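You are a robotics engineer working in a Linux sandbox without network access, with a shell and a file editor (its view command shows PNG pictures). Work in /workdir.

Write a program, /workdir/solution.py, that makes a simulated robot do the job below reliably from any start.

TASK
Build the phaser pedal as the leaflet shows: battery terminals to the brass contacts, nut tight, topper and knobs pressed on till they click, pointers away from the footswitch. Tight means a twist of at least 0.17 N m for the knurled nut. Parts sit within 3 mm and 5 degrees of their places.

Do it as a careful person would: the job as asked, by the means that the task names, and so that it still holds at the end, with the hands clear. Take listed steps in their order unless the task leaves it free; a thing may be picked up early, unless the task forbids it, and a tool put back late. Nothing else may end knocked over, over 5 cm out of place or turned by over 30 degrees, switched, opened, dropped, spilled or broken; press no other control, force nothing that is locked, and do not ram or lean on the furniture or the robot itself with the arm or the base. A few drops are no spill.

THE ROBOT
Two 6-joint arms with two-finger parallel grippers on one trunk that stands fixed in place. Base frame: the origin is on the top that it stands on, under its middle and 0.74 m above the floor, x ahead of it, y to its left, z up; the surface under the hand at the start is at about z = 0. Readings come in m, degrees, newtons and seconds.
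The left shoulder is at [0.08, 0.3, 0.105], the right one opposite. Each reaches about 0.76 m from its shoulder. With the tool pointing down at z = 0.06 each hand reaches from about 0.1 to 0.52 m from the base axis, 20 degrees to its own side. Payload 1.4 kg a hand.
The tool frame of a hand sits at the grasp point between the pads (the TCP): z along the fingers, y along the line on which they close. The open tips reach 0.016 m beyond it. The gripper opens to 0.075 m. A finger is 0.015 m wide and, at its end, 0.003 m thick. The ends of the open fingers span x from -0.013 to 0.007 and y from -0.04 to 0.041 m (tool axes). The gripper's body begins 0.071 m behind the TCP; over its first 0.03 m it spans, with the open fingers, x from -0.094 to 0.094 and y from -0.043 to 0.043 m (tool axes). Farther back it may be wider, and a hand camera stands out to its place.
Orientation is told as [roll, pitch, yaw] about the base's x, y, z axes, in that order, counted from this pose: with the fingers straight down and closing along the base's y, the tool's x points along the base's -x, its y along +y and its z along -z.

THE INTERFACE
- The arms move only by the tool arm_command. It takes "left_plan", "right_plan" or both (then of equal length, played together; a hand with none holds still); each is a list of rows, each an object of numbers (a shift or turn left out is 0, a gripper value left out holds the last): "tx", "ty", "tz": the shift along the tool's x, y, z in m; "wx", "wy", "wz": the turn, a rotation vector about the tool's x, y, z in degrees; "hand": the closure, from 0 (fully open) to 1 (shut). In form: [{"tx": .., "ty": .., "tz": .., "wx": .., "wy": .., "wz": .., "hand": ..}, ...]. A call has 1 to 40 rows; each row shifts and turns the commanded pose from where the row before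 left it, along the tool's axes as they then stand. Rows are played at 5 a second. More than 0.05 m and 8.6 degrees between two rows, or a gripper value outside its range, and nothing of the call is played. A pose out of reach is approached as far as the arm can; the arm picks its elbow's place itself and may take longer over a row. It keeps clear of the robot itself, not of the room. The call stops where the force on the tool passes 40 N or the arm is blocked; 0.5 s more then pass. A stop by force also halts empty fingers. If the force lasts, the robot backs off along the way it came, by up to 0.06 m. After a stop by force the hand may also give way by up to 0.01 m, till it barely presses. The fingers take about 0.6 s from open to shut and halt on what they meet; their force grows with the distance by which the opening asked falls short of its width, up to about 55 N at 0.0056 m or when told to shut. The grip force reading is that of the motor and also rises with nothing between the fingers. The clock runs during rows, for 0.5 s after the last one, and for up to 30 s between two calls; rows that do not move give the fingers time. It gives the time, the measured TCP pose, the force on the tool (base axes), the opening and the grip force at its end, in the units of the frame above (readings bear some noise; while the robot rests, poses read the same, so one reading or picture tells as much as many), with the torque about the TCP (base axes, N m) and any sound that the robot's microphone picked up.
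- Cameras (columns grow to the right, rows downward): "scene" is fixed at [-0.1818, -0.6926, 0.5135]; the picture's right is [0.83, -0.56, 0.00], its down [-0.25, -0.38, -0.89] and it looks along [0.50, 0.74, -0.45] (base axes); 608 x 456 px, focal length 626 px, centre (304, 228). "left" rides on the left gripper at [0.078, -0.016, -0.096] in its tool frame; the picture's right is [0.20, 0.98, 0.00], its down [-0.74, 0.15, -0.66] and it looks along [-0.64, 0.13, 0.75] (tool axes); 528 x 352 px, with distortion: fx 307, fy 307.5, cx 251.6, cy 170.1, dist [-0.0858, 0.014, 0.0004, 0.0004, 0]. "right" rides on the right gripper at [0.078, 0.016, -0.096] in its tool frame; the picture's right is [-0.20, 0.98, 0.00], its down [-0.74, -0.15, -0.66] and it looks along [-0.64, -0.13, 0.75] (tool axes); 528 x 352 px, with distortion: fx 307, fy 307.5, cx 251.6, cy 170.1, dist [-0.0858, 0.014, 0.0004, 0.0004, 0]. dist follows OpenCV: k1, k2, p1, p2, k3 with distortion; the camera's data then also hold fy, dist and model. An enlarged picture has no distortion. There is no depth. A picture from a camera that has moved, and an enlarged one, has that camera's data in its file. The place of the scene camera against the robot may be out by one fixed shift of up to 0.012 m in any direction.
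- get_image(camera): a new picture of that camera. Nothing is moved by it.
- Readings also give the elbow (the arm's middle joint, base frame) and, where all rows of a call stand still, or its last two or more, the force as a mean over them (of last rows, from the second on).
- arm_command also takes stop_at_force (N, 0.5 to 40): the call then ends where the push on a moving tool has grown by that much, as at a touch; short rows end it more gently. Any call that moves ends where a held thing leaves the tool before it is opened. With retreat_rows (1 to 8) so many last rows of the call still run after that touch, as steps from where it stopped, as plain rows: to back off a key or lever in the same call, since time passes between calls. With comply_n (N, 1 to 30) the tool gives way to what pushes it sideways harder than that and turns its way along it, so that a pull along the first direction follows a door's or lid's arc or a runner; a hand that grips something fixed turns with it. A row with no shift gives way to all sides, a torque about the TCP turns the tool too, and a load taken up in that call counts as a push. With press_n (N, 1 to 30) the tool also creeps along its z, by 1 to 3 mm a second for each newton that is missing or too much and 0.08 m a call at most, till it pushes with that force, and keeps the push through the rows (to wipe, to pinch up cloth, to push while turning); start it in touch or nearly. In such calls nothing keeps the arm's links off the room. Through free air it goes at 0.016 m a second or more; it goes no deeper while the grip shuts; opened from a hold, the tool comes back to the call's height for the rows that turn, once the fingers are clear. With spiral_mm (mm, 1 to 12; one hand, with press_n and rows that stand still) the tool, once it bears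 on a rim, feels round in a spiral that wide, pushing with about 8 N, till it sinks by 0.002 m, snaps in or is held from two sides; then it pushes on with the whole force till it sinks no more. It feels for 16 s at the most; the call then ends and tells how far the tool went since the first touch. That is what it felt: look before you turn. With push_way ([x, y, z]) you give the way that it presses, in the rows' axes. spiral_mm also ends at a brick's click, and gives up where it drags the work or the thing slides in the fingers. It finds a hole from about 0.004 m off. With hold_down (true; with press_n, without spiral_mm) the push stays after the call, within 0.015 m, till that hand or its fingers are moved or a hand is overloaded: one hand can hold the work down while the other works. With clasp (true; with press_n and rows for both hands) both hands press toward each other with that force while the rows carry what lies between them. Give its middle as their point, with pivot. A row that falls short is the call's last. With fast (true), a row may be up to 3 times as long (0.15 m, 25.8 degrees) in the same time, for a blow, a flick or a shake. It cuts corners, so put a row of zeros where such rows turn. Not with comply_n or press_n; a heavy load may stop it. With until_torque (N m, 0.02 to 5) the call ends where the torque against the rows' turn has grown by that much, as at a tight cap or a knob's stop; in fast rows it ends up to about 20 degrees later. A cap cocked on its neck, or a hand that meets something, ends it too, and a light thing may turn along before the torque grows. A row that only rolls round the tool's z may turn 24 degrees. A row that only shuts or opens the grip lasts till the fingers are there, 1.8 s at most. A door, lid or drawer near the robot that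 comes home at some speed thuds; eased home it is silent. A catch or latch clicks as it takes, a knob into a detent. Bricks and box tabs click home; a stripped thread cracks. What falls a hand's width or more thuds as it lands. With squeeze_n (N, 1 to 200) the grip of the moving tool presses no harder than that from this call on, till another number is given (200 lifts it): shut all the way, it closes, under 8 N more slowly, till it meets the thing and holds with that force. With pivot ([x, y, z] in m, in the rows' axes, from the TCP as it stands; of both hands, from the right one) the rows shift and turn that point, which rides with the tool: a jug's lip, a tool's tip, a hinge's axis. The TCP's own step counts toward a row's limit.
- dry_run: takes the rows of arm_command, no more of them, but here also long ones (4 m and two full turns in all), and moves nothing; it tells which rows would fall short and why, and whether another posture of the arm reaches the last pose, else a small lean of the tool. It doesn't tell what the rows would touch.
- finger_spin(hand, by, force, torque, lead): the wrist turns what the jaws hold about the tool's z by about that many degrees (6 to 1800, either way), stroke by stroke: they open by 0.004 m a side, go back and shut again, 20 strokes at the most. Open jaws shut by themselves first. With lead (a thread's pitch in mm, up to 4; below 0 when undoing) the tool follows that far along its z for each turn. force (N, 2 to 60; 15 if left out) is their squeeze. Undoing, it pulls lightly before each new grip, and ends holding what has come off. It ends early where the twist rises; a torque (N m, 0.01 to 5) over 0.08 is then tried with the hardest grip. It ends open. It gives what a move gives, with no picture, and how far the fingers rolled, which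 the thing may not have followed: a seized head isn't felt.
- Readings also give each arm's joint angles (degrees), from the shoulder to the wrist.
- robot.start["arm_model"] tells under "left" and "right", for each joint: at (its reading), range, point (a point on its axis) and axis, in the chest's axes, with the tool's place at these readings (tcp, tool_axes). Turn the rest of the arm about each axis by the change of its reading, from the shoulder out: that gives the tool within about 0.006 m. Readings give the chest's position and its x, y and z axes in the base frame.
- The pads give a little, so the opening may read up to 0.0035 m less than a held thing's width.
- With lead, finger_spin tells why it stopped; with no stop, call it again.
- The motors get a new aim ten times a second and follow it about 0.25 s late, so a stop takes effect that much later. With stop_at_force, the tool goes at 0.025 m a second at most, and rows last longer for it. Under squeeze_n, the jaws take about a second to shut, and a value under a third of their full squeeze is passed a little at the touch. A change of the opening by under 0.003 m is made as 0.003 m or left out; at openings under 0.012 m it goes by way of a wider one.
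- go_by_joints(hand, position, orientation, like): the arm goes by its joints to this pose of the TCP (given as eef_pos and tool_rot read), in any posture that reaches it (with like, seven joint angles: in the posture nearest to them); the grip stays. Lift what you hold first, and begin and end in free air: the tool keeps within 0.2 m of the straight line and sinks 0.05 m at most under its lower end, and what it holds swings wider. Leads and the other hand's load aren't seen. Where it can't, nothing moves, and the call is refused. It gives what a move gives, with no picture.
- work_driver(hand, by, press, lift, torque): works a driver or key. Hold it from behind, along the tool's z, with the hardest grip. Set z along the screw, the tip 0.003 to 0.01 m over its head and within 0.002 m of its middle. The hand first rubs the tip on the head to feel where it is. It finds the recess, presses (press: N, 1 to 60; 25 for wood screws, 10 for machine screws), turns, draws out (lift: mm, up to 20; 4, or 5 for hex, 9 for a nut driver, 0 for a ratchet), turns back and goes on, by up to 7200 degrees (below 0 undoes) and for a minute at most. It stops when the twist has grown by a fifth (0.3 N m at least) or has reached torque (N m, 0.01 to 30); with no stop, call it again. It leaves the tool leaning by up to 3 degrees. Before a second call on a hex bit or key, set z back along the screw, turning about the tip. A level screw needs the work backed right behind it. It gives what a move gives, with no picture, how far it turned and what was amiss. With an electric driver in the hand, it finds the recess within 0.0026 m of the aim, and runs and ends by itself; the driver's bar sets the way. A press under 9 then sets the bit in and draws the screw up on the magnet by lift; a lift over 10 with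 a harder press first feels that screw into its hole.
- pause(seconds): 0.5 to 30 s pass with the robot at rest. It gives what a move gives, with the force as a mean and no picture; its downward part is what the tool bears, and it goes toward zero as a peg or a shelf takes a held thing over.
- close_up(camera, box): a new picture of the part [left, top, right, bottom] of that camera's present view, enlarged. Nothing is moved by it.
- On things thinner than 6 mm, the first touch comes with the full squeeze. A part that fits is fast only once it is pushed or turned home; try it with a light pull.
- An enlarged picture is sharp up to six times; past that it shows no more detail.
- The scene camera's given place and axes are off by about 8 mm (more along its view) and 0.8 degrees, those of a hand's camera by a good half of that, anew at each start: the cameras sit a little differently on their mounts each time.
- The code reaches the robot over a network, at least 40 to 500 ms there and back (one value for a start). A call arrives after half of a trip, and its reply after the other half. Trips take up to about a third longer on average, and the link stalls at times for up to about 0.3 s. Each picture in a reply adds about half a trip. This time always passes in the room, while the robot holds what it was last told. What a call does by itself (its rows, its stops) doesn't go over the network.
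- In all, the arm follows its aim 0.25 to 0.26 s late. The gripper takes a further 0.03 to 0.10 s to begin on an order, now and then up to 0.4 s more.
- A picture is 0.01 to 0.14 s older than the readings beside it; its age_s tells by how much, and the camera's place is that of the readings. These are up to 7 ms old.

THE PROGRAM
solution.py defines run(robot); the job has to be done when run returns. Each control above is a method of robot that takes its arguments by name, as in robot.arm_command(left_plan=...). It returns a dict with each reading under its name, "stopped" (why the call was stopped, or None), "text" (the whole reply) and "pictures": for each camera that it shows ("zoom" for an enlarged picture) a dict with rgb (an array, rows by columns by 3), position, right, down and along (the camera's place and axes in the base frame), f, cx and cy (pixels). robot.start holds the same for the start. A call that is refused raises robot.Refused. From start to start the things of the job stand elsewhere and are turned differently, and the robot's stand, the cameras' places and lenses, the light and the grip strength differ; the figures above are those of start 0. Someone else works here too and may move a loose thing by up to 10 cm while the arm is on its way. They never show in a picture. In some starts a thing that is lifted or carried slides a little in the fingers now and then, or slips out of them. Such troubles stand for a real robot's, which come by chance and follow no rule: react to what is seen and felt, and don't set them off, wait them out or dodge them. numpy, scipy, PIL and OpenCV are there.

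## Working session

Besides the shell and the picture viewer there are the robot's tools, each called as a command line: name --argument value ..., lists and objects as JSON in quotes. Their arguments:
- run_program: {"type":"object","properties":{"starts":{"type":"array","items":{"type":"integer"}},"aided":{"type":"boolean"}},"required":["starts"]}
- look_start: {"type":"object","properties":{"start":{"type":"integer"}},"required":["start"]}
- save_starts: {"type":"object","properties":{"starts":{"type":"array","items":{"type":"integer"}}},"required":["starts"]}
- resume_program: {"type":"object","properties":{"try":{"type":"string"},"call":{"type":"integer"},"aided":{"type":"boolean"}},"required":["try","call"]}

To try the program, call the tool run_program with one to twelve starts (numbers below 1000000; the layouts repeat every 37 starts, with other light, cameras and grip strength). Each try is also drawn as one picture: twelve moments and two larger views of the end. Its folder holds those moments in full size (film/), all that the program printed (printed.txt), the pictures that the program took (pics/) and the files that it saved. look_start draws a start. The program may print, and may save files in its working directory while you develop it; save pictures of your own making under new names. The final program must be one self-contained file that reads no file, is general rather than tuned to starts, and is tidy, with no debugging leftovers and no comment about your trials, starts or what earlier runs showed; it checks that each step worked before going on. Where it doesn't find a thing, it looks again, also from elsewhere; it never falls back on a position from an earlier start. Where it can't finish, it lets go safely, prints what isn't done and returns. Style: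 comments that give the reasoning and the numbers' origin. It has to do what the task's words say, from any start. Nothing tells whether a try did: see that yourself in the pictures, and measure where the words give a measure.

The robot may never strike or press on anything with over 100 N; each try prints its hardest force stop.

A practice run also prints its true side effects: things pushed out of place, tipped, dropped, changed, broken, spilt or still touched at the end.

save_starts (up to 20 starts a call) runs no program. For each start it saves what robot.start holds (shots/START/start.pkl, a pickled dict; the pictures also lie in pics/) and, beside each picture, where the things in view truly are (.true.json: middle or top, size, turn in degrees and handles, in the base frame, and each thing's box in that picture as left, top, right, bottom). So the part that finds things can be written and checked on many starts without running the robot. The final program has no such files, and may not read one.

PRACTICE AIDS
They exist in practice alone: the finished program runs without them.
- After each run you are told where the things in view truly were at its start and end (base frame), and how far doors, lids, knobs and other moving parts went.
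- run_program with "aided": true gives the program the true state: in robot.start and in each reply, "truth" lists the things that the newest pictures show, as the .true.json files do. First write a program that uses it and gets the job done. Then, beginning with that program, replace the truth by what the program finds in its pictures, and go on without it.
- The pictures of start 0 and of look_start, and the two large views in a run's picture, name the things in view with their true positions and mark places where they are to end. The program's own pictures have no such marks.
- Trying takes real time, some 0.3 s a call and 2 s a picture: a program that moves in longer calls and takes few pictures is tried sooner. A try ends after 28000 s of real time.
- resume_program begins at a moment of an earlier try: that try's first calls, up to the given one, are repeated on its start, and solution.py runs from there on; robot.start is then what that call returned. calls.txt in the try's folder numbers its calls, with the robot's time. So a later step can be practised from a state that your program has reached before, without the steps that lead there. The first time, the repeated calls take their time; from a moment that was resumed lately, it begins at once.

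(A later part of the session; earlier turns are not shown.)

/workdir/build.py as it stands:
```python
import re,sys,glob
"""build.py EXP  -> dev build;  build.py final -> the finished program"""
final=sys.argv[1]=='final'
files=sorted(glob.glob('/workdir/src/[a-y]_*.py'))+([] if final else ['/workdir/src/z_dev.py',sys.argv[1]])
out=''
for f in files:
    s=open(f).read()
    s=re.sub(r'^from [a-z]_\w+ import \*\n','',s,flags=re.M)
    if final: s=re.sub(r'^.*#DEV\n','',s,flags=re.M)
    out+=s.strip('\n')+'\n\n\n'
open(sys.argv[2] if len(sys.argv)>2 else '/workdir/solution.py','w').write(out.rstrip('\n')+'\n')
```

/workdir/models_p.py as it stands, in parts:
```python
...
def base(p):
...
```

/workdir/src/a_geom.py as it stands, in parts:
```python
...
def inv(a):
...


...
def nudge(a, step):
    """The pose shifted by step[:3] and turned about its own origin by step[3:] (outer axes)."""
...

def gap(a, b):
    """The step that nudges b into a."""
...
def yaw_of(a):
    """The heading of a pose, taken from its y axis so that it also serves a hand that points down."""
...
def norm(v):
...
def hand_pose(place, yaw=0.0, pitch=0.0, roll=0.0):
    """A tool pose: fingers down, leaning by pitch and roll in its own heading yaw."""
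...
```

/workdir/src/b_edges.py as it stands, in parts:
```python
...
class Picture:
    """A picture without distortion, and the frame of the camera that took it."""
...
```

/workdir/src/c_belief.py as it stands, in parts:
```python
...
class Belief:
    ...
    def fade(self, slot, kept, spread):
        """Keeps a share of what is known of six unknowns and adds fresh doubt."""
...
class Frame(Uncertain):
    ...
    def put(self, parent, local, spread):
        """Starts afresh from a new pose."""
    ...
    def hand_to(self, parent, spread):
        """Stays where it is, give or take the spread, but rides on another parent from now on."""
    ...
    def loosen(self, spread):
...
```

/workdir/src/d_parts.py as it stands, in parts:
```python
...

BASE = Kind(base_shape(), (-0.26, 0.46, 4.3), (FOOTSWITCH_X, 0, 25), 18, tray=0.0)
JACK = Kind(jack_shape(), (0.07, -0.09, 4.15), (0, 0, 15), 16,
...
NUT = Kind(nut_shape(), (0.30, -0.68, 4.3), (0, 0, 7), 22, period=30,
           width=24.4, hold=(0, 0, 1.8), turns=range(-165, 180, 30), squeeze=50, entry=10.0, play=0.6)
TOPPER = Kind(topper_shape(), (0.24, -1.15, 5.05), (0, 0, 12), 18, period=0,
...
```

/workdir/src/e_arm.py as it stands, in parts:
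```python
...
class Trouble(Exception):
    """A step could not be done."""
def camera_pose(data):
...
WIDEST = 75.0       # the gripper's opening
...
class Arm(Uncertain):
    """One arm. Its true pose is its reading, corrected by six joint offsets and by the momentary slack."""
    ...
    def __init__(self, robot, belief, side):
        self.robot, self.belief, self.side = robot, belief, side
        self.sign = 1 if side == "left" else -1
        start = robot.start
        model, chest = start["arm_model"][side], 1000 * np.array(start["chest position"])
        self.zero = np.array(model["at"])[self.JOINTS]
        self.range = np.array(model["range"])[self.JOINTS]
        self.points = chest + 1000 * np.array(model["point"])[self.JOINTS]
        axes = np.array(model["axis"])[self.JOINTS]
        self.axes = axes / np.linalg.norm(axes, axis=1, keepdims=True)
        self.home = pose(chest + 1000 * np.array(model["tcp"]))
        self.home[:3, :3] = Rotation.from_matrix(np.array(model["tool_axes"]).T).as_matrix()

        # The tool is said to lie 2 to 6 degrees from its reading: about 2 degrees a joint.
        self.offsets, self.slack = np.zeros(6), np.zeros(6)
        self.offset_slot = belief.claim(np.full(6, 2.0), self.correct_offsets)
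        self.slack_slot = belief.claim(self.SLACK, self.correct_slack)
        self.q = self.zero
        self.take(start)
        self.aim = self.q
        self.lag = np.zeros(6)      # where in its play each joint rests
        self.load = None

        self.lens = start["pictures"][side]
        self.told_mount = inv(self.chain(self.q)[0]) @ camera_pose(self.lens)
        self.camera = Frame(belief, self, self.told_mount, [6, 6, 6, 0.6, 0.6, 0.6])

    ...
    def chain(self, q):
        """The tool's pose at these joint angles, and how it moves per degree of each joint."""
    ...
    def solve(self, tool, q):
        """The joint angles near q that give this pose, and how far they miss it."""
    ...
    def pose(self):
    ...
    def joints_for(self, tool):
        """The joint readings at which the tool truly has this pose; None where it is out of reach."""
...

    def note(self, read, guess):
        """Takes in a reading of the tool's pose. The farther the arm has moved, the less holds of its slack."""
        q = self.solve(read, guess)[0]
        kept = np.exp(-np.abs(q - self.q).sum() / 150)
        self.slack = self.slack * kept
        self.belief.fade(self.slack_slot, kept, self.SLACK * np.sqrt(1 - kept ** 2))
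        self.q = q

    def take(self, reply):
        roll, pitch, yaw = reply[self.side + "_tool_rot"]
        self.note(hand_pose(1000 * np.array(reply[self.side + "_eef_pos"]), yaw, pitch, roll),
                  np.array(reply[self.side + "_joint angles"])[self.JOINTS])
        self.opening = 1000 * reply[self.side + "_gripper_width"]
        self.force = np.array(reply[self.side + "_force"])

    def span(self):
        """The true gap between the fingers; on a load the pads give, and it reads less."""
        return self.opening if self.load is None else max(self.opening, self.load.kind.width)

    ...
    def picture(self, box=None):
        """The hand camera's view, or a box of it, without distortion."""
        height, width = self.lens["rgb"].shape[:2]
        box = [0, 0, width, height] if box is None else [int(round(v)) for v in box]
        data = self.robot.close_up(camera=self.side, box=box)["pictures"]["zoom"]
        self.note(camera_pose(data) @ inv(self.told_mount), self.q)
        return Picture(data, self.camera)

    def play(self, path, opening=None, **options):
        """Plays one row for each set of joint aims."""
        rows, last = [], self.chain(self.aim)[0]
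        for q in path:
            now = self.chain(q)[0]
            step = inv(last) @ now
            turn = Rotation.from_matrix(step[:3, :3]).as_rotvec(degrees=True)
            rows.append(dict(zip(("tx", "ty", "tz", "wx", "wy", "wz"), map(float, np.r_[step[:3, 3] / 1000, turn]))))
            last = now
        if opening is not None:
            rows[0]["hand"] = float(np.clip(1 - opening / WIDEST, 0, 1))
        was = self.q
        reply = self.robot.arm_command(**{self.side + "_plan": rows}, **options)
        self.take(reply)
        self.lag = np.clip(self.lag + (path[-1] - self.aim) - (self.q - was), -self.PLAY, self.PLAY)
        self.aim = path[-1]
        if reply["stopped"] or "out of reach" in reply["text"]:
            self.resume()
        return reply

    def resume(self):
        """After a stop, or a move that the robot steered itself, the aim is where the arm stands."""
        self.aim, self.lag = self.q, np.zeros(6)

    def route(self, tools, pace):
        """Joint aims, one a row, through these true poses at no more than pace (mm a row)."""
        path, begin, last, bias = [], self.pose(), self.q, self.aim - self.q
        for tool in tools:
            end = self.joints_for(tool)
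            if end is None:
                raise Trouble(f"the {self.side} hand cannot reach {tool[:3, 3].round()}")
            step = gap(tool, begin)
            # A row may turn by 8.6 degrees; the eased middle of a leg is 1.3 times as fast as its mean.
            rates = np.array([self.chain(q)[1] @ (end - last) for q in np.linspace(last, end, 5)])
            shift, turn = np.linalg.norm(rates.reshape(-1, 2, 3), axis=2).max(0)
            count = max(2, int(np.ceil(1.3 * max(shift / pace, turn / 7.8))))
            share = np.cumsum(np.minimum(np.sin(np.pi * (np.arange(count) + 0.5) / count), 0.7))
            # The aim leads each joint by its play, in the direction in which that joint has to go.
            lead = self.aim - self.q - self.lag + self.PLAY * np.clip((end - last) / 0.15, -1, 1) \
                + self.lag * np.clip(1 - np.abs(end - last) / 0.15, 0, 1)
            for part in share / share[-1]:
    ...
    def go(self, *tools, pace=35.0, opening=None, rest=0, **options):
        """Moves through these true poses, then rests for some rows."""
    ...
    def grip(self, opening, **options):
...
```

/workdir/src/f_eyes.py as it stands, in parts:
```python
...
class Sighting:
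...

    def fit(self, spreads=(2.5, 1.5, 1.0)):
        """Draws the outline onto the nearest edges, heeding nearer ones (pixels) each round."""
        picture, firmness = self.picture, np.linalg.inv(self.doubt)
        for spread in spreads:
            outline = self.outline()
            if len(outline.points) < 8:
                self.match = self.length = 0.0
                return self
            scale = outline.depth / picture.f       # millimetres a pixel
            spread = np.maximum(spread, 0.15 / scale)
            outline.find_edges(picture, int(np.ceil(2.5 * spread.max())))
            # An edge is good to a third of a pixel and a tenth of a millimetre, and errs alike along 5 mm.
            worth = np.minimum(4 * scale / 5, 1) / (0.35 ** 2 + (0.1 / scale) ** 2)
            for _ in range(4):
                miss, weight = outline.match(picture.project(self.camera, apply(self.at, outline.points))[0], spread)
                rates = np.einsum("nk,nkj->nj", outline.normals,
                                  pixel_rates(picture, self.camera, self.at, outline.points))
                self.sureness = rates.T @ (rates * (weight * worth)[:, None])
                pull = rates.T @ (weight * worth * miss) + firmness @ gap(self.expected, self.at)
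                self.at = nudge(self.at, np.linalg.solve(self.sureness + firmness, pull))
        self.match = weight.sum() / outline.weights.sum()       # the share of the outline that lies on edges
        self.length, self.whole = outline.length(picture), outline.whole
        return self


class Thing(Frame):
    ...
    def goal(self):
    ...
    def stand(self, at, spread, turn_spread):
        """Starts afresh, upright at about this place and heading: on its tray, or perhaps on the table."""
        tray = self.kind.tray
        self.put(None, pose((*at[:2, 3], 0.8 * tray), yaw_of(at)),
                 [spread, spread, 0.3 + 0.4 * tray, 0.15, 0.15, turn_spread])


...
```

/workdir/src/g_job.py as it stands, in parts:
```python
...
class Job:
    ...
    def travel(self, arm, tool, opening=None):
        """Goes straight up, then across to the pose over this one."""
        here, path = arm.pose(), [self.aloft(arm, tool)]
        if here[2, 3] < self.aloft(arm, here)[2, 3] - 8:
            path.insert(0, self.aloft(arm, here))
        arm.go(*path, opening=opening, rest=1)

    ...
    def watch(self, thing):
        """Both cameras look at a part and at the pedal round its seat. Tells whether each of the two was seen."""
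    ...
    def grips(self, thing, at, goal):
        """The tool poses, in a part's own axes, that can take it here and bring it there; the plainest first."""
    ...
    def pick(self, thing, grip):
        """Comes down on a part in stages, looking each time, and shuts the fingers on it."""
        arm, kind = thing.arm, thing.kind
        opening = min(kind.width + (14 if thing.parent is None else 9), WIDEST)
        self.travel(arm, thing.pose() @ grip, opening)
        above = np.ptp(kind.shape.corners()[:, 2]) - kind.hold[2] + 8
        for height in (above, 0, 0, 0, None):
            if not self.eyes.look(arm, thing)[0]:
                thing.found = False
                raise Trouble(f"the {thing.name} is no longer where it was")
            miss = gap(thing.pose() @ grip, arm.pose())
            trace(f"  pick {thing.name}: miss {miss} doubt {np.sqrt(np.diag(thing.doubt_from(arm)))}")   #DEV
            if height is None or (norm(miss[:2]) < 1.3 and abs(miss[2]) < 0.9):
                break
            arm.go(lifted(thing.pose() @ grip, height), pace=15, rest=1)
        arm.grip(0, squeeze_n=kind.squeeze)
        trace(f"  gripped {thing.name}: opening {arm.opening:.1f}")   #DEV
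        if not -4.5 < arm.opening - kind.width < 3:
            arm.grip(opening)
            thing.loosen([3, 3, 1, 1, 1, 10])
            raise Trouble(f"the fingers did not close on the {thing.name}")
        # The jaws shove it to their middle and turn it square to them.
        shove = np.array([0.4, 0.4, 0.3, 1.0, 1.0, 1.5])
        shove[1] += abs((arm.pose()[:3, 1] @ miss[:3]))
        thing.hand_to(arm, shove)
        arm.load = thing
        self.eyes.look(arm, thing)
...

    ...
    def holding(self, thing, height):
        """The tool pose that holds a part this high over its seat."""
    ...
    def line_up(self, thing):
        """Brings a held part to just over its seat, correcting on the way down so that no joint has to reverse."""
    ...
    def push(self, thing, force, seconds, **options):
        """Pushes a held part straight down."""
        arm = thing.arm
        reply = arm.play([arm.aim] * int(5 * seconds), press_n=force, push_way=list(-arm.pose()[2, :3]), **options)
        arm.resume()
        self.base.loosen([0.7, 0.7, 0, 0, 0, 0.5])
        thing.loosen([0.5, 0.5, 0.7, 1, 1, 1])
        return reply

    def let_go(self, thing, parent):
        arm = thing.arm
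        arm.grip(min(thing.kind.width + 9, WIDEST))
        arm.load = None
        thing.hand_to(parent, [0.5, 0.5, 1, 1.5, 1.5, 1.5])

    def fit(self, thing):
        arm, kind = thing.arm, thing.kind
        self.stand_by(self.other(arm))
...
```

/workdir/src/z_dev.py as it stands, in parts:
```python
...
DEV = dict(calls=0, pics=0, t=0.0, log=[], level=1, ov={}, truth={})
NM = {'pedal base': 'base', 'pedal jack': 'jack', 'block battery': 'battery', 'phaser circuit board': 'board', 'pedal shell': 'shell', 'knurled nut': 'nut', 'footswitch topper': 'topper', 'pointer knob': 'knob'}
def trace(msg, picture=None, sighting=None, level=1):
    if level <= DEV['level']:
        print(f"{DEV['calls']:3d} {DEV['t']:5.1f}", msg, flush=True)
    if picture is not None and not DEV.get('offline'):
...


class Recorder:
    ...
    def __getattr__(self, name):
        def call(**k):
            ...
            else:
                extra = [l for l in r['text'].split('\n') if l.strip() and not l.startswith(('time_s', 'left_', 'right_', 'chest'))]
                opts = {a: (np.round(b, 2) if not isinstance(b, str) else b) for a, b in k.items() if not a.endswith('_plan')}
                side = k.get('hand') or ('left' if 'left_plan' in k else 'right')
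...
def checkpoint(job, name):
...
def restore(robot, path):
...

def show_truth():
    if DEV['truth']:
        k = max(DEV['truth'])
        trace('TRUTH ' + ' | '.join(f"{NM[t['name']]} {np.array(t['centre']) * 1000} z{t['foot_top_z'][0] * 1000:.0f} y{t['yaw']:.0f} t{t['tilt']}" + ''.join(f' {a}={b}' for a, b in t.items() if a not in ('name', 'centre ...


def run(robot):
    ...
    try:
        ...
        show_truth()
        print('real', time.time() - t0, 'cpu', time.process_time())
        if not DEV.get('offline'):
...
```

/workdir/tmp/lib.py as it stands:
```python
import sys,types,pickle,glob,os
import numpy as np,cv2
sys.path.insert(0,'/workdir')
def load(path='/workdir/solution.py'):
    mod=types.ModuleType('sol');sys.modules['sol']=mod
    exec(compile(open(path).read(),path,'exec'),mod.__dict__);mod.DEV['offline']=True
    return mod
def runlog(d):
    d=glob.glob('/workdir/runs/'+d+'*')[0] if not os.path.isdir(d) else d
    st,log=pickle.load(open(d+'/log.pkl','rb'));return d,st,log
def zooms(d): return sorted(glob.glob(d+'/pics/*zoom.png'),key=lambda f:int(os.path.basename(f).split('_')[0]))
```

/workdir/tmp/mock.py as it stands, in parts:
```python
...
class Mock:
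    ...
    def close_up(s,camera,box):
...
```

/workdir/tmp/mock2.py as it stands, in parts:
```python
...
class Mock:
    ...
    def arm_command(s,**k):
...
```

```bash
cd /workdir/tmp && cat > m2.py <<'E'
from lib import *
S=load()
for run in ('014_start1','014_start8'):
    d,st,log=runlog(run)
    def T(r,h):
        a=r[h+'_tool_rot'];return S.hand_pose(1000*np.array(r[h+'_eef_pos']),a[2],a[1],a[0])
    last=st;m0={h:S.inv(T(st,h))@S.camera_pose(st['pictures'][h]) for h in('left','right')};n=0
    print({h:m0[h][:3,3] for h in m0})
    for e in log:
        if e[0]!='call':continue
        n+=1;_,name,k,r=e
        if name=='close_up':
            h=k['camera']
            if n==2: print(r.keys(),r['zoom'].keys(),r['text'][:600])
            if n<60 and n%2: print(n,h,S.gap(S.inv(T(last,h))@S.camera_pose(r['zoom']),m0[h]),r['zoom'].get('age_s'), np.round(S.yaw_of(T(last,h))))
        else:last=r
    break
E
python3 m2.py
```

```text
{'left': array([ 77.2 , -16.28, -96.76]), 'right': array([ 78.27,  16.2 , -96.41])}
dict_keys(['stopped', 'text', '0.91 times; it has an f, cx and cy of its own', 'truth', 'zoom']) dict_keys(['position', 'right', 'down', 'along', 'f', 'cx', 'cy', 'age_s', 'number']) 0.91 times; it has an f, cx and cy of its own
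3 left [ 0.07 -0.41  0.01  0.03 -0.02  0.07] 0.042 0.0
5 left [ 0.17 -0.41  0.1   0.02 -0.    0.07] 0.03 0.0
9 left [ 0.16  0.74  0.   -0.01 -0.01  0.03] 0.041 -50.0
11 left [ 0.19 -0.15  0.14  0.02 -0.01  0.04] 0.019 5.0
13 right [ 0.12 -0.18  0.37 -0.09 -0.08  0.02] 0.043 0.0
15 right [ 0.12 -0.18  0.37 -0.08 -0.07  0.02] 0.027 0.0
17 right [ 0.12 -0.28  0.37 -0.08 -0.07  0.02] 0.042 0.0
19 right [ 0.12 -0.28  0.37 -0.07 -0.06  0.02] 0.044 0.0
21 right [-0.03 -0.71  0.53  0.05 -0.05  0.03] 0.039 50.0
35 right [ 0.3  -0.2   0.6   0.03 -0.11  0.02] 0.033 45.0
37 left [ 1.09  1.56 -0.2  -0.05  0.08  0.05] 0.048 -93.0
41 right [ 0.3  -0.2   0.6   0.03 -0.1   0.02] 0.028 45.0
43 left [ 1.09  1.18 -0.06 -0.06 -0.02  0.05] 0.018 -93.0
47 right [ 0.3  -0.35  0.6   0.03 -0.09  0.02] 0.034 45.0
49 left [ 1.06  1.2  -0.24  0.01  0.12  0.  ] 0.034 -93.0
53 right [ 0.23 -0.27  0.61  0.03 -0.09  0.03] 0.047 45.0
55 left [ 0.87  0.97  0.1  -0.01  0.04  0.05] 0.037 -93.0
59 right [ 0.28 -0.2   0.5   0.02 -0.09  0.03] 0.028 45.0
```

```bash
cd /workdir/tmp && cat > m2.py <<'E'
from lib import *
S=load()
for run in ('014_start1',):
    d,st,log=runlog(run)
    class Rb: start=st
    b=S.Belief();A={h:S.Arm(Rb,b,h) for h in('left','right')}
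    def T(r,h):
        a=r[h+'_tool_rot'];return S.hand_pose(1000*np.array(r[h+'_eef_pos']),a[2],a[1],a[0])
    def C(r,h): return A[h].chain(np.array(r[h+'_joint angles'])[A[h].JOINTS])[0]
    last=st;n=0
    m0={h:S.inv(C(st,h))@S.camera_pose(st['pictures'][h]) for h in('left','right')};print({h:m0[h][:3,3] for h in m0})
    rows=[]
    for e in log:
        if e[0]!='call':continue
        n+=1;_,name,k,r=e
        if name=='close_up':
            h=k['camera'];cam=S.camera_pose(r['zoom'])@S.inv(m0[h])
            if h=='left' and (n<60 or n%7==0): print(n,'tcp-chain',S.gap(T(last,h),C(last,h)),'cam-chain',S.gap(cam,C(last,h)),'cam-tcp',S.gap(cam,T(last,h))[:3])
        else:last=r
E
python3 m2.py
```

```text
{'left': array([ 77.22, -16.57, -96.91]), 'right': array([ 78.1 ,  15.98, -96.25])}
2 tcp-chain [ 0.24 -0.18  0.15 -0.08 -0.08  0.06] cam-chain [ 0.24 -0.43  0.01 -0.09 -0.1  -0.01] cam-tcp [ 0.   -0.25 -0.15]
3 tcp-chain [ 0.24 -0.18  0.15 -0.08 -0.08  0.06] cam-chain [ 0.23 -0.43 -0.   -0.09 -0.09 -0.01] cam-tcp [-0.01 -0.25 -0.15]
4 tcp-chain [ 0.24 -0.18  0.15 -0.08 -0.08  0.06] cam-chain [ 0.13 -0.41 -0.11 -0.08 -0.09 -0.02] cam-tcp [-0.11 -0.24 -0.26]
5 tcp-chain [ 0.24 -0.18  0.15 -0.08 -0.08  0.06] cam-chain [ 0.11 -0.41 -0.11 -0.08 -0.08 -0.02] cam-tcp [-0.12 -0.23 -0.27]
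6 tcp-chain [ 0.24 -0.18  0.15 -0.08 -0.08  0.06] cam-chain [ 0.11 -0.4  -0.12 -0.07 -0.07 -0.02] cam-tcp [-0.13 -0.23 -0.28]
8 tcp-chain [ 0.26  0.36 -0.27  0.15  0.04 -0.01] cam-chain [ 0.97  1.12 -0.43  0.17  0.02 -0.04] cam-tcp [ 0.72  0.76 -0.16]
9 tcp-chain [ 0.26  0.36 -0.27  0.15  0.04 -0.01] cam-chain [ 0.97  1.11 -0.43  0.16  0.02 -0.04] cam-tcp [ 0.71  0.75 -0.16]
11 tcp-chain [ 0.11 -0.13  0.11 -0.03  0.01 -0.04] cam-chain [-0.03 -0.08 -0.2  -0.04  0.01 -0.08] cam-tcp [-0.14  0.04 -0.31]
24 tcp-chain [ 0.03  0.14 -0.    0.09  0.   -0.1 ] cam-chain [ 0.74  1.16 -0.16  0.08  0.02 -0.04] cam-tcp [ 0.71  1.02 -0.16]
26 tcp-chain [-0.23 -0.03 -0.12  0.1   0.05  0.  ] cam-chain [ 0.98  0.86 -0.43  0.14  0.04 -0.03] cam-tcp [ 1.22  0.89 -0.31]
28 tcp-chain [ 0.13 -0.03 -0.34  0.03  0.   -0.  ] cam-chain [ 0.83  0.69 -0.39  0.12  0.01 -0.07] cam-tcp [ 0.69  0.71 -0.05]
30 tcp-chain [ 0.38 -0.23  0.18 -0.06 -0.09  0.1 ] cam-chain [ 1.71  1.27 -0.15  0.03 -0.1   0.12] cam-tcp [ 1.33  1.5  -0.33]
32 tcp-chain [ 0.15 -0.49  0.13 -0.1   0.03 -0.1 ] cam-chain [ 0.93  0.69 -0.2   0.02  0.   -0.08] cam-tcp [ 0.79  1.18 -0.33]
34 tcp-chain [ 0.22 -0.16 -0.15  0.05  0.   -0.05] cam-chain [ 1.74  0.67 -0.62  0.14 -0.06 -0.1 ] cam-tcp [ 1.53  0.82 -0.47]
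37 tcp-chain [-0.15 -0.34 -0.06 -0.04  0.02 -0.  ] cam-chain [ 1.79  0.76 -0.15  0.04 -0.04 -0.05] cam-tcp [ 1.94  1.1  -0.08]
40 tcp-chain [ 0.42  0.03  0.34 -0.06 -0.02 -0.  ] cam-chain [ 1.78  1.27 -0.01  0.11 -0.07  0.  ] cam-tcp [ 1.36  1.24 -0.35]
43 tcp-chain [-0.17 -0.56  0.36 -0.02 -0.04 -0.  ] cam-chain [ 1.39  0.41  0.27 -0.04 -0.11 -0.05] cam-tcp [ 1.56  0.97 -0.09]
46 tcp-chain [ 0.31 -0.19 -0.03 -0.06 -0.01  0.  ] cam-chain [ 1.68  0.93 -0.36  0.07 -0.04 -0.05] cam-tcp [ 1.37  1.13 -0.32]
49 tcp-chain [-0.11  0.01 -0.1  -0.02 -0.04 -0.  ] cam-chain [ 1.44  1.19 -0.21  0.1  -0.05 -0.01] cam-tcp [ 1.54  1.17 -0.1 ]
52 tcp-chain [-0.17 -0.28 -0.2  -0.06 -0.02 -0.  ] cam-chain [ 1.23  0.58 -0.22  0.07 -0.04 -0.05] cam-tcp [ 1.4   0.86 -0.02]
55 tcp-chain [ 0.35  0.34  0.53  0.04 -0.02  0.1 ] cam-chain [ 1.62  1.19  0.2   0.08 -0.05  0.05] cam-tcp [ 1.27  0.85 -0.33]
58 tcp-chain [-0.32 -0.05  0.09 -0.    0.    0.  ] cam-chain [ 1.22  0.9  -0.13  0.13 -0.04 -0.03] cam-tcp [ 1.54  0.96 -0.22]
77 tcp-chain [ 0.29  0.05 -0.06  0.02 -0.05  0.07] cam-chain [ 1.77  0.93 -0.54  0.09 -0.04  0.04] cam-tcp [ 1.48  0.88 -0.48]
98 tcp-chain [ 0.31  0.24  0.25 -0.   -0.01  0.1 ] cam-chain [ 1.73  1.05  0.14  0.07 -0.04  0.04] cam-tcp [ 1.43  0.8  -0.11]
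105 tcp-chain [-0.01 -0.16  0.26 -0.04 -0.04  0.04] cam-chain [ 1.45  1.21  0.13  0.09 -0.07 -0.02] cam-tcp [ 1.46  1.37 -0.13]
112 tcp-chain [-0.12 -0.    0.02 -0.07 -0.02  0.  ] cam-chain [ 0.15 -0.45 -0.18 -0.07 -0.05  0.  ] cam-tcp [ 0.28 -0.44 -0.21]
126 tcp-chain [ 0.68  0.07 -0.02 -0.06 -0.02  0.11] cam-chain [ 0.42  0.18 -0.08 -0.04 -0.07  0.06] cam-tcp [-0.25  0.11 -0.06]
154 tcp-chain [ 0.14 -0.11  0.02  0.05 -0.03 -0.  ] cam-chain [ 0.13 -0.34  0.09 -0.02 -0.07  0.01] cam-tcp [-0.   -0.23  0.06]
189 tcp-chain [-0.08 -0.23 -0.03  0.   -0.02  0.03] cam-chain [ 0.8   0.47 -0.27  0.01 -0.03 -0.05] cam-tcp [ 0.88  0.7  -0.25]
```

```bash
cd /workdir && python3 - <<'E'
s=open('src/e_arm.py').read()
s=s.replace('''        self.aim = self.q
        self.lag = np.zeros(6)      # where in its play each joint rests
''','''        self.lag = np.zeros(6)      # how far behind its aim each joint rests
''')
old=s[s.index("    def note(self"):s.index("        self.opening = 1000")]
s=s.replace(old,'''    def take(self, reply):
        """Takes in the readings. The farther the arm has moved, the less holds of its slack."""
        roll, pitch, yaw = reply[self.side + "_tool_rot"]
        q = self.solve(hand_pose(1000 * np.array(reply[self.side + "_eef_pos"]), yaw, pitch, roll),
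                       np.array(reply[self.side + "_joint angles"])[self.JOINTS])[0]
        kept = np.exp(-(4 + np.abs(q - self.q).sum()) / 150)    # the 4 stands for the reading's own noise
        self.slack = self.slack * kept
        self.belief.fade(self.slack_slot, kept, self.SLACK * np.sqrt(1 - kept ** 2))
        self.q = q
''')
old=s[s.index("        data = self.robot.close_up"):s.index("    def play(")]
s=s.replace(old,'''        return Picture(self.robot.close_up(camera=self.side, box=box)["pictures"]["zoom"], self.camera)

''')
old=s[s.index("    def play("):s.index("    def go(")]
s=s.replace(old,'''    def play(self, path, opening=None, **options):
        """Plays one row for each set of joint aims."""
        rows, last = [], self.chain(self.q + self.lag)[0]
        for q in path:
            now = self.chain(q)[0]
            step = inv(last) @ now
            turn = Rotation.from_matrix(step[:3, :3]).as_rotvec(degrees=True)
            rows.append(dict(zip(("tx", "ty", "tz", "wx", "wy", "wz"), map(float, np.r_[step[:3, 3] / 1000, turn]))))
            last = now
        if opening is not None:
            rows[0]["hand"] = float(np.clip(1 - opening / WIDEST, 0, 1))
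        reply = self.robot.arm_command(**{self.side + "_plan": rows}, **options)
        self.take(reply)
        self.lag = np.clip(path[-1] - self.q, -self.PLAY, self.PLAY)
        return reply

    def stay(self, rows=1, opening=None, **options):
        return self.play([self.q + self.lag] * rows, opening, **options)

    def route(self, tools, pace):
        """Joint aims, one a row, through these true poses at no more than pace (mm a row)."""
        path, begin, last, lag = [], self.pose(), self.q, self.lag
        for tool in tools:
            end = self.joints_for(tool)
            if end is None:
                raise Trouble(f"the {self.side} hand cannot reach {tool[:3, 3].round()}")
            step = gap(tool, begin)
            # A row may turn by 8.6 degrees; the eased middle of a leg is 1.3 times as fast as its mean.
            rates = np.array([self.chain(q)[1] @ (end - last) for q in np.linspace(last, end, 5)])
            shift, turn = np.linalg.norm(rates.reshape(-1, 2, 3), axis=2).max(0)
            count = max(2, int(np.ceil(1.3 * max(shift / pace, turn / 7.8))))
            share = np.cumsum(np.minimum(np.sin(np.pi * (np.arange(count) + 0.5) / count), 0.7))
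            # The aim leads each joint by its play, in the direction in which that joint has to go.
            moving = np.clip((end - last) / 0.15, -1, 1)
            lead = self.PLAY * moving + lag * (1 - np.abs(moving))
            for part in share / share[-1]:
                q = last + part * (end - last)
                if norm(step[3:]) < 10:     # without much of a turn the tool keeps to a straight line
                    q = self.solve(nudge(nudge(begin, part * step), -self.slack), q + self.offsets)[0] - self.offsets
                path.append(q + lag + (lead - lag) * min(1, 2 * part))
            begin, last, lag = tool, end, lead
        return path

''')
old=s[s.index("    def go("):]
s=s.replace(old,'''    def go(self, *tools, pace=35.0, opening=None, **options):
        """Moves through these true poses and comes to rest."""
        path = self.route(tools, pace)
        path += path[-1:]
        for first in range(0, len(path), 40):
            reply = self.play(path[first:first + 40], opening, **options)
            if reply["stopped"]:
                break
            if first + 40 < len(path):
                self.lag = path[first + 39] - self.q
        return reply
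''')
open('src/e_arm.py','w').write(s)
s=open('src/g_job.py').read()
s=s.replace(", rest=1)",")").replace("arm.grip(0, squeeze_n","arm.stay(opening=0, squeeze_n").replace("arm.grip(opening)","arm.stay(opening=opening)").replace("arm.grip(min(","arm.stay(opening=min(")
s=s.replace("arm.play([arm.aim] * int(5 * seconds), press_n","arm.stay(int(5 * seconds), press_n").replace("        arm.resume()\n","")
open('src/g_job.py','w').write(s)
E
cat > tmp/ov.py <<'E'
"""ov.py RUN pics(comma) [cols] [width]: overlays of the fits"""
from lib import *
d,st,log=runlog(sys.argv[1]);Z=zooms(d);ims=[];cols=int(sys.argv[3]) if len(sys.argv)>3 else 3;W=int(sys.argv[4]) if len(sys.argv)>4 else 528
first=min(e[3]['zoom']['number'] for e in log if e[0]=='call' and e[1]=='close_up');n=sum(1 for e in log if e[0]=='call' and e[1]=='close_up');Z=Z[-n:]
for k in map(int,sys.argv[2].split(',')):
    im=cv2.imread(Z[k-first]);sc=W/im.shape[1];im=cv2.resize(im,(W,int(W*2/3)),interpolation=cv2.INTER_CUBIC);im=np.clip(255*(im/255.)**0.7,0,255).astype('u1')
    fits={}
    for e in log:
        if e[0]=='fit' and e[1]==k: fits[e[2].split(str(k))[0]]=e
    if not os.environ.get('BARE'):
      for j,e in enumerate(fits.values()):
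        for u in (e[5]+.5)*sc-.5: cv2.circle(im,tuple(np.round(u*4).astype(int)),3,(0,0,255) if 'FAILED' in e[2] else [(0,255,0),(255,255,0),(255,0,255)][j%3],-1,cv2.LINE_AA,2)
    im=im[::-1,::-1].copy();cv2.putText(im,str(k),(5,18),0,0.55,(0,255,255),1);ims.append(im)
while len(ims)%cols: ims.append(ims[0]*0)
cv2.imwrite('/workdir/tmp/a.png',np.vstack([np.hstack(ims[i:i+cols]) for i in range(0,len(ims),cols)]))
E
cd tmp; python3 ov.py 014_start8 20,21,30,31,32,33 2 780
```

```text
(no output)
```

View /workdir/tmp/a.png

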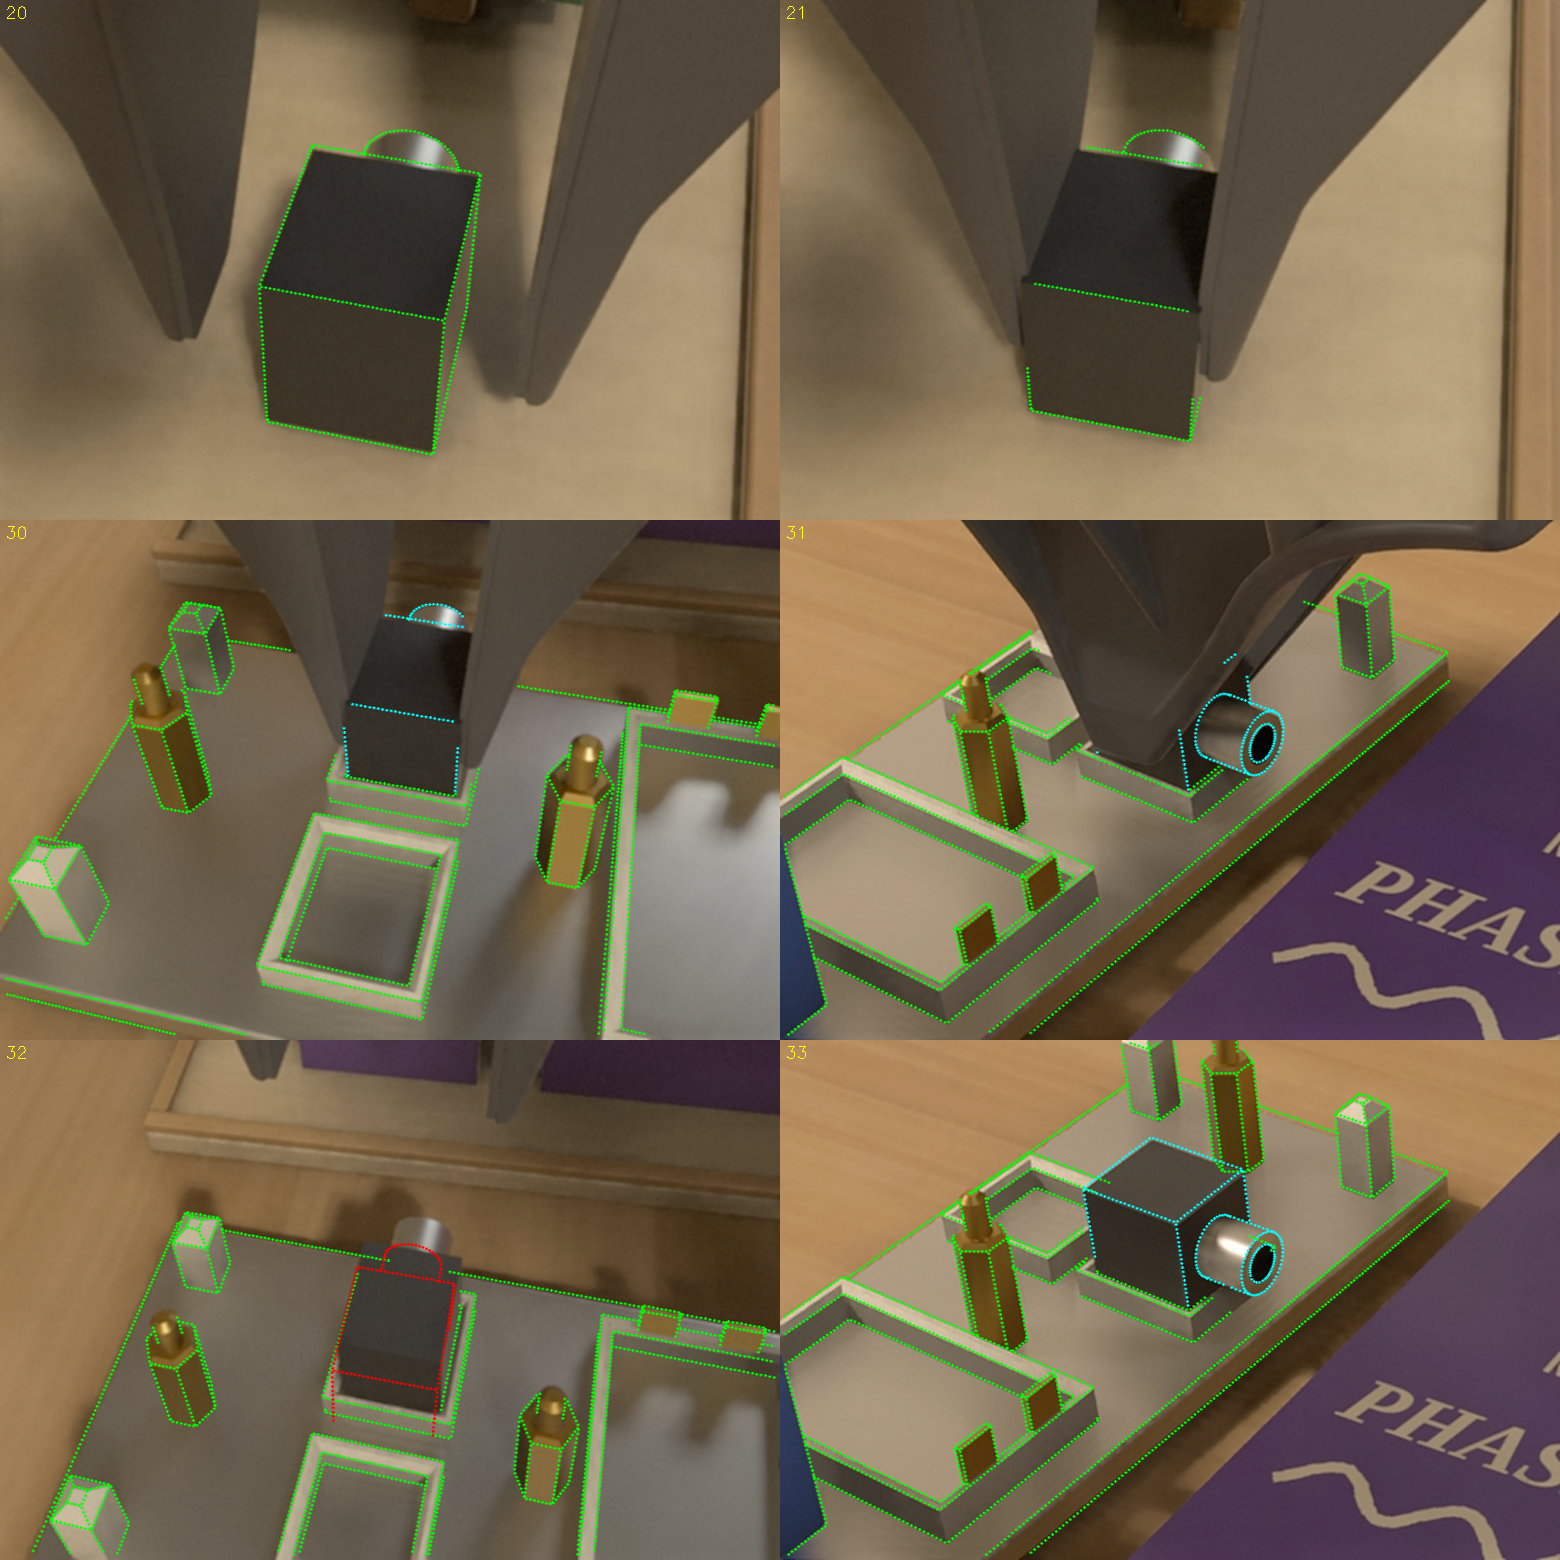

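```bash
cd /workdir && python3 - <<'E'
s=open('src/g_job.py').read()
old=s[s.index("    def let_go("):s.index("    def fit(")]
s=s.replace(old,'''    def let_go(self, thing, parent):
        """Opens the fingers a little and eases the push, so that they do not slide down the part."""
        arm = thing.arm
        thing.hand_to(parent, [0.5, 0.5, 1, 1.5, 1.5, 1.5])
        arm.load = None
        arm.stay(opening=min(thing.kind.width + 9, WIDEST))

''')
open('src/g_job.py','w').write(s)
s=open('src/d_parts.py').read()
s=s.replace("18, tray=0.0)","18, tray=1.5)").replace("squeeze=50, entry=10.0, play=0.6","squeeze=50, entry=19.0, play=0.8")
open('src/d_parts.py','w').write(s)
s=open('src/f_eyes.py').read()
s=s.replace('''        tray = self.kind.tray
        self.put(None, pose((*at[:2, 3], 0.8 * tray), yaw_of(at)),
                 [spread, spread, 0.3 + 0.4 * tray, 0.15, 0.15, turn_spread])
''','''        self.put(None, pose((*at[:2, 3], self.kind.tray), yaw_of(at)),
                 [spread, spread, 0.3 if self.kind is BASE else self.kind.tray / 2, 0.15, 0.15, turn_spread])
''')
open('src/f_eyes.py','w').write(s)
s=open('src/z_dev.py').read()
s=s.replace("if l.strip() and not l.startswith(('time_s', 'left_', 'right_', 'chest'))]","if l.strip() and not l.startswith(('time_s', 'left_', 'right_', 'chest')) and 'joints allow' not in l]")
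s=s.replace("opts = {a: (np.round(b, 2) if not isinstance(b, str) else b) for a, b in k.items() if not a.endswith('_plan')}","opts = ' '.join(f'{a}={b}' for a, b in k.items() if not a.endswith('_plan') and a != 'push_way')")
s=s.replace("def show_truth():","def show_truth(*names):").replace("for t in DEV['truth'][k]))","for t in DEV['truth'][k] if not names or NM[t['name']] in names))")
s=s.replace('''        print(f"{DEV['calls']:3d} {DEV['t']:5.1f}", msg, flush=True)''','''        line = f"{DEV['calls']:3d} {DEV['t']:5.1f} {msg}"
        if not DEV.get('offline'):
            with open('trace.txt', 'a') as f:
                print(line, file=f)
        if DEV.get('offline') or not msg.startswith((' ', 'CHECK')):
            print(line, flush=True)''')
s=s.replace("        show_truth()\n        print('real'","        print('real'")
open('src/z_dev.py','w').write(s)
E
cat > tmp/exp.py <<'E'
def main(robot):
    job = restore(robot, '/workdir/runs/014_start1/ck211.pkl')
    nut, arm = job.nut, job.arms[1]
    grip = next(job.grips(nut, nut.pose(), nut.goal()))
    job.pick(nut, grip)
    job.line_up(nut)
    arm.go(job.holding(nut, 12), pace=6)
    job.watch(nut)
    arm.go(job.holding(nut, 9), pace=6)
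    job.watch(nut)
    job.push(nut, 4, 1.5)
    job.watch(nut); show_truth('nut', 'base')
    checkpoint(job, 'nut on')
    nut.hand_to(job.base, [.5, .5, 1, 1, 1, 1]); arm.load = None
    for k in range(3):
        r = robot.finger_spin(hand='right', by=360, force=15, lead=2)
        arm.take(r)
        trace(f'tool {arm.pose()[:3, 3]} {yaw_of(arm.pose()):.0f} q6 {arm.q[5]:.0f}')
        nut.loosen([.5, .5, 2, 1, 1, 10]); job.base.loosen([1, 1, 0, 0, 0, 1])
        job.watch(nut); show_truth('nut', 'base')
        checkpoint(job, 'spun')
E
python3 build.py tmp/exp.py
```

```text
(no output)
```

resume_program --try "014_start1" --call 211 --aided true

```text
start 1: the program ran to its end; ended at 470 s after 38 calls; force stops 0; side effects: phaser shell is still touched; picture: runs/015_start1/film.png
truly, at the start (base frame, m): pedal base middle [0.302, -0.036, 0.034], turned -93.0 degrees; pedal jack middle [0.233, 0.246, 0.016], turned -68.0 degrees; pedal jack middle [0.284, 0.267, 0.016], turned -68.0 degrees; block battery middle [0.358, 0.253, 0.015], turned -68.0 degrees; phaser circuit board middle [0.278, 0.188, 0.032], turned -68.0 degrees; pedal shell middle [0.291, -0.143, 0.027], turned -90.0 degrees; knurled nut middle [0.231, -0.2, 0.011], turned 0.0 degrees; footswitch topper middle [0.261, -0.244, 0.013], turned 0.0 degrees; pointer knob middle [0.321, -0.245, 0.015], turned -90.0 degrees; teal band t-shirt middle [0.513, -0.271, 0.032], its own corners (two of the hem, then the upper outer ends) [[0.434, -0.275, 0.001], [0.506, -0.267, 0.001], [0.562, -0.369, 0.001], [0.458, -0.194, 0.001]], the middle of its top edge [0.597, -0.293, 0.005], 21% lying open; pedal electronics board middle [0.304, 0.231, 0.008], turned -68.0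 degrees; pedal leaflet middle [0.595, 0.293, 0.133], turned -91.0 degrees; pedal hardware board middle [0.291, -0.183, 0.005], turned -90.0 degrees; lantern pane middle [0.363, 0.447, -0.217], turned -90.0 degrees; lantern pane middle [0.311, 0.447, -0.217], turned -90.0 degrees; lantern glass board middle [0.285, 0.355, -0.24], turned -90.0 degrees
truly, at the end (base frame, m): pedal base middle [0.305, -0.036, 0.034], turned -91.0 degrees; pedal jack middle [0.333, -0.019, 0.017], turned 89.0 degrees; block battery middle [0.285, -0.036, 0.016], turned -91.0 degrees; phaser circuit board middle [0.336, -0.037, 0.044], turned -91.0 degrees; pedal shell middle [0.305, -0.036, 0.028], turned -91.0 degrees; knurled nut middle [0.256, -0.035, 0.059], turned -5.0 degrees; footswitch topper middle [0.261, -0.244, 0.013], turned 0.0 degrees; pointer knob middle [0.291, -0.2, 0.015], turned -90.0 degrees; pointer knob middle [0.321, -0.245, 0.015], turned -90.0 degrees; pointer knob middle [0.351, -0.201, 0.015], turned -90.0 degrees; pedal hardware board middle [0.291, -0.182, 0.005], turned -90.0 degrees; pedal electronics board middle [0.304, 0.231, 0.008], turned -68.0 degrees; teal band t-shirt middle [0.513, -0.271, 0.032], its own corners (two of the hem, then the upper outer ends) [[0.434, -0.275, 0.001], [0.506, -0.267, 0.001], [0.562, -0.369, 0.001], [0.458, -0.194, 0.001]], the middle of its top edge [0.597, -0.293, 0.005], 21% lying open; pedal leaflet middle [0.595, 0.293, 0.133], turned -91.0 degrees
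240 250.3 TRUTH base [302. -36.  34.] z0 y-93 t0 | nut [253. -34.  59.] z55 y-1 t0
241 316.7 tool [253.69 -34.83  64.94] -71 q6 118
243 316.7 TRUTH base [303. -36.  34.] z0 y-92 t0 | nut [254. -35.  59.] z55 y-3 t0
244 393.6 tool [254.58 -36.04  66.26] -72 q6 118
246 393.6 TRUTH base [304. -36.  34.] z0 y-91 t0 | nut [255. -35.  59.] z55 y-4 t0
247 469.6 tool [254.64 -39.06  65.53] -73 q6 118
249 469.6 TRUTH base [305. -36.  34.] z0 y-91 t0 | nut [256. -35.  59.] z55 y-5 t0
real 319.39571142196655 cpu 5.204021914
```

```bash
cd /workdir && grep -v "    see .*[0-9]\]$" runs/015_start1/trace.txt | cut -c1-330 | sed 's/doubt.*//' ; grep -o " [rl][0-9]* " runs/015_start1/trace.txt | uniq | tr -d '\n'; cd tmp; python3 ov.py 015_start1 134,143,144,147,148,149 3 528
```

```text
213 227.7    see nut r1 0.52/0.82 s5 len 163 d[-2.23 -0.5  -0.09 -0.16  0.34  0.  ]
213 227.7   pick nut: miss [ -1.15  -0.93 -81.26  -0.1    0.31  -0.6 ] 
215 230.1   pick nut: miss [  0.08   0.19 -15.52  -0.24   0.01   0.2 ] 
217 231.9   pick nut: miss [-0.67  0.75  0.49 -0.12 -0.    0.12] 
218 233.6       arm_command squeeze_n=50 F[0.1 0.  0.5] M[0.07 0.02 0.02] w22.4 None | 
218 233.6   gripped nut: opening 22.4
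219 233.6   held nut: [ 0.75 -0.23 -0.71  0.31  0.09 -3.62]
221 237.0    see shell r5 0.50/0.81 s35 len 569 d[-1.24  0.6   1.43  0.25 -0.27  0.  ]
222 237.0   watch nut: miss [-0.85 -0.26 42.56  0.35  0.31  0.51] 
225 239.1   watch nut: miss [-0.7  -0.1  31.34 -0.1   0.4   0.42] 
227 241.2    see shell r9 0.53/0.82 s24 len 446 d[-0.75  0.27  0.73  0.09 -0.09 -0.  ]
228 241.2   watch nut: miss [-1.18 -1.22 23.13 -0.12  0.17 -0.04] 
231 243.2    see shell l12 0.33/0.78 s3 len 168 d[ 0.09 -0.09 -0.1  -0.05 -0.01  0.  ]
231 243.2   watch nut: miss [-0.3  -0.58 20.93 -0.24 -0.13  0.25] 
234 245.3   watch nut: miss [-0.52  0.15  9.24 -0.2   0.32  0.11] 
237 247.4    see shell l16 0.26/0.78 s1 len 102 d[ 0.02 -0.02 -0.02 -0.03  0.   -0.  ]
237 247.4   watch nut: miss [-0.3   0.53  7.81 -0.17  0.19 -0.07] 
238 250.3       arm_command press_n=4 F[1.6 3.2 5.6] M[-0.25 -0.02 -0.01] w22.4 None | 
239 250.3    see nut r17 0.53/0.81 s0 len 118 d[ 0.04 -0.01 -0.08  0.47  0.06  0.5 ]
240 250.3   watch nut: miss [-0.24  0.43  6.32  0.37  0.2   0.32] 
240 250.3 TRUTH base [302. -36.  34.] z0 y-93 t0 | nut [253. -34.  59.] z55 y-1 t0
240 250.3 CHECKPOINT nut on at call 240
241 316.7       finger_spin hand=right by=360 force=15 lead=2 F[ 0.  -0.1 -0.7] M[ 0.04  0.06 -0.01] w75.0 None | fingers rolled: 3.0 strokes: 3
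241 316.7 tool [253.69 -34.83  64.94] -71 q6 118
243 316.7    see nut l20 0.18/0.28 s2 len 36 d[ 0.13 -0.26 -0.6  -0.23  0.06  0.  ] FAILED
243 316.7   watch nut: miss [-0.06  0.42  6.52  0.3  -0.3  -0.17] 
243 316.7 TRUTH base [303. -36.  34.] z0 y-92 t0 | nut [254. -35.  59.] z55 y-3 t0
243 316.7 CHECKPOINT spun at call 243
244 393.6       finger_spin hand=right by=360 force=15 lead=2 F[-0.2  0.4  0.8] M[-0.01  0.02 -0.01] w75.0 None | fingers rolled: 3.0 strokes: 3
244 393.6 tool [254.58 -36.04  66.26] -72 q6 118
246 393.6   watch nut: miss [ 0.87  1.25  7.41 -0.15  0.36 -4.01] 
246 393.6 TRUTH base [304. -36.  34.] z0 y-91 t0 | nut [255. -35.  59.] z55 y-4 t0
246 393.6 CHECKPOINT spun at call 246
247 469.6       finger_spin hand=right by=360 force=15 lead=2 F[0.4 0.4 2. ] M[0.   0.06 0.04] w75.0 None | fingers rolled: 3.0 strokes: 3
247 469.6 tool [254.64 -39.06  65.53] -73 q6 118
248 469.6    see shell r23 0.42/0.82 s10 len 278 d[ 2.26  0.02 -0.51 -0.2   0.03  0.3 ]
249 469.6   watch nut: miss [-0.23  0.25  6.56  0.34 -0.    2.15] 
249 469.6 TRUTH base [305. -36.  34.] z0 y-91 t0 | nut [256. -35.  59.] z55 y-5 t0
249 469.6 CHECKPOINT spun at call 249
 r1  r2  r3  r4  r5  l6  r7  l8  r9  l10  r11  l12  r13  l14  r15  l16  r17  l18  r19  l20  r21  l22  r23  l24 Traceback (most recent call last):
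  File "/workdir/tmp/ov.py", line 6, in <module>
    im=cv2.imread(Z[k-first]);sc=W/im.shape[1];im=cv2.resize(im,(W,int(W*2/3)),interpolation=cv2.INTER_CUBIC);im=np.clip(255*(im/255.)**0.7,0,255).astype('u1')
                  ~^^^^^^^^^
IndexError: list index out of range
```

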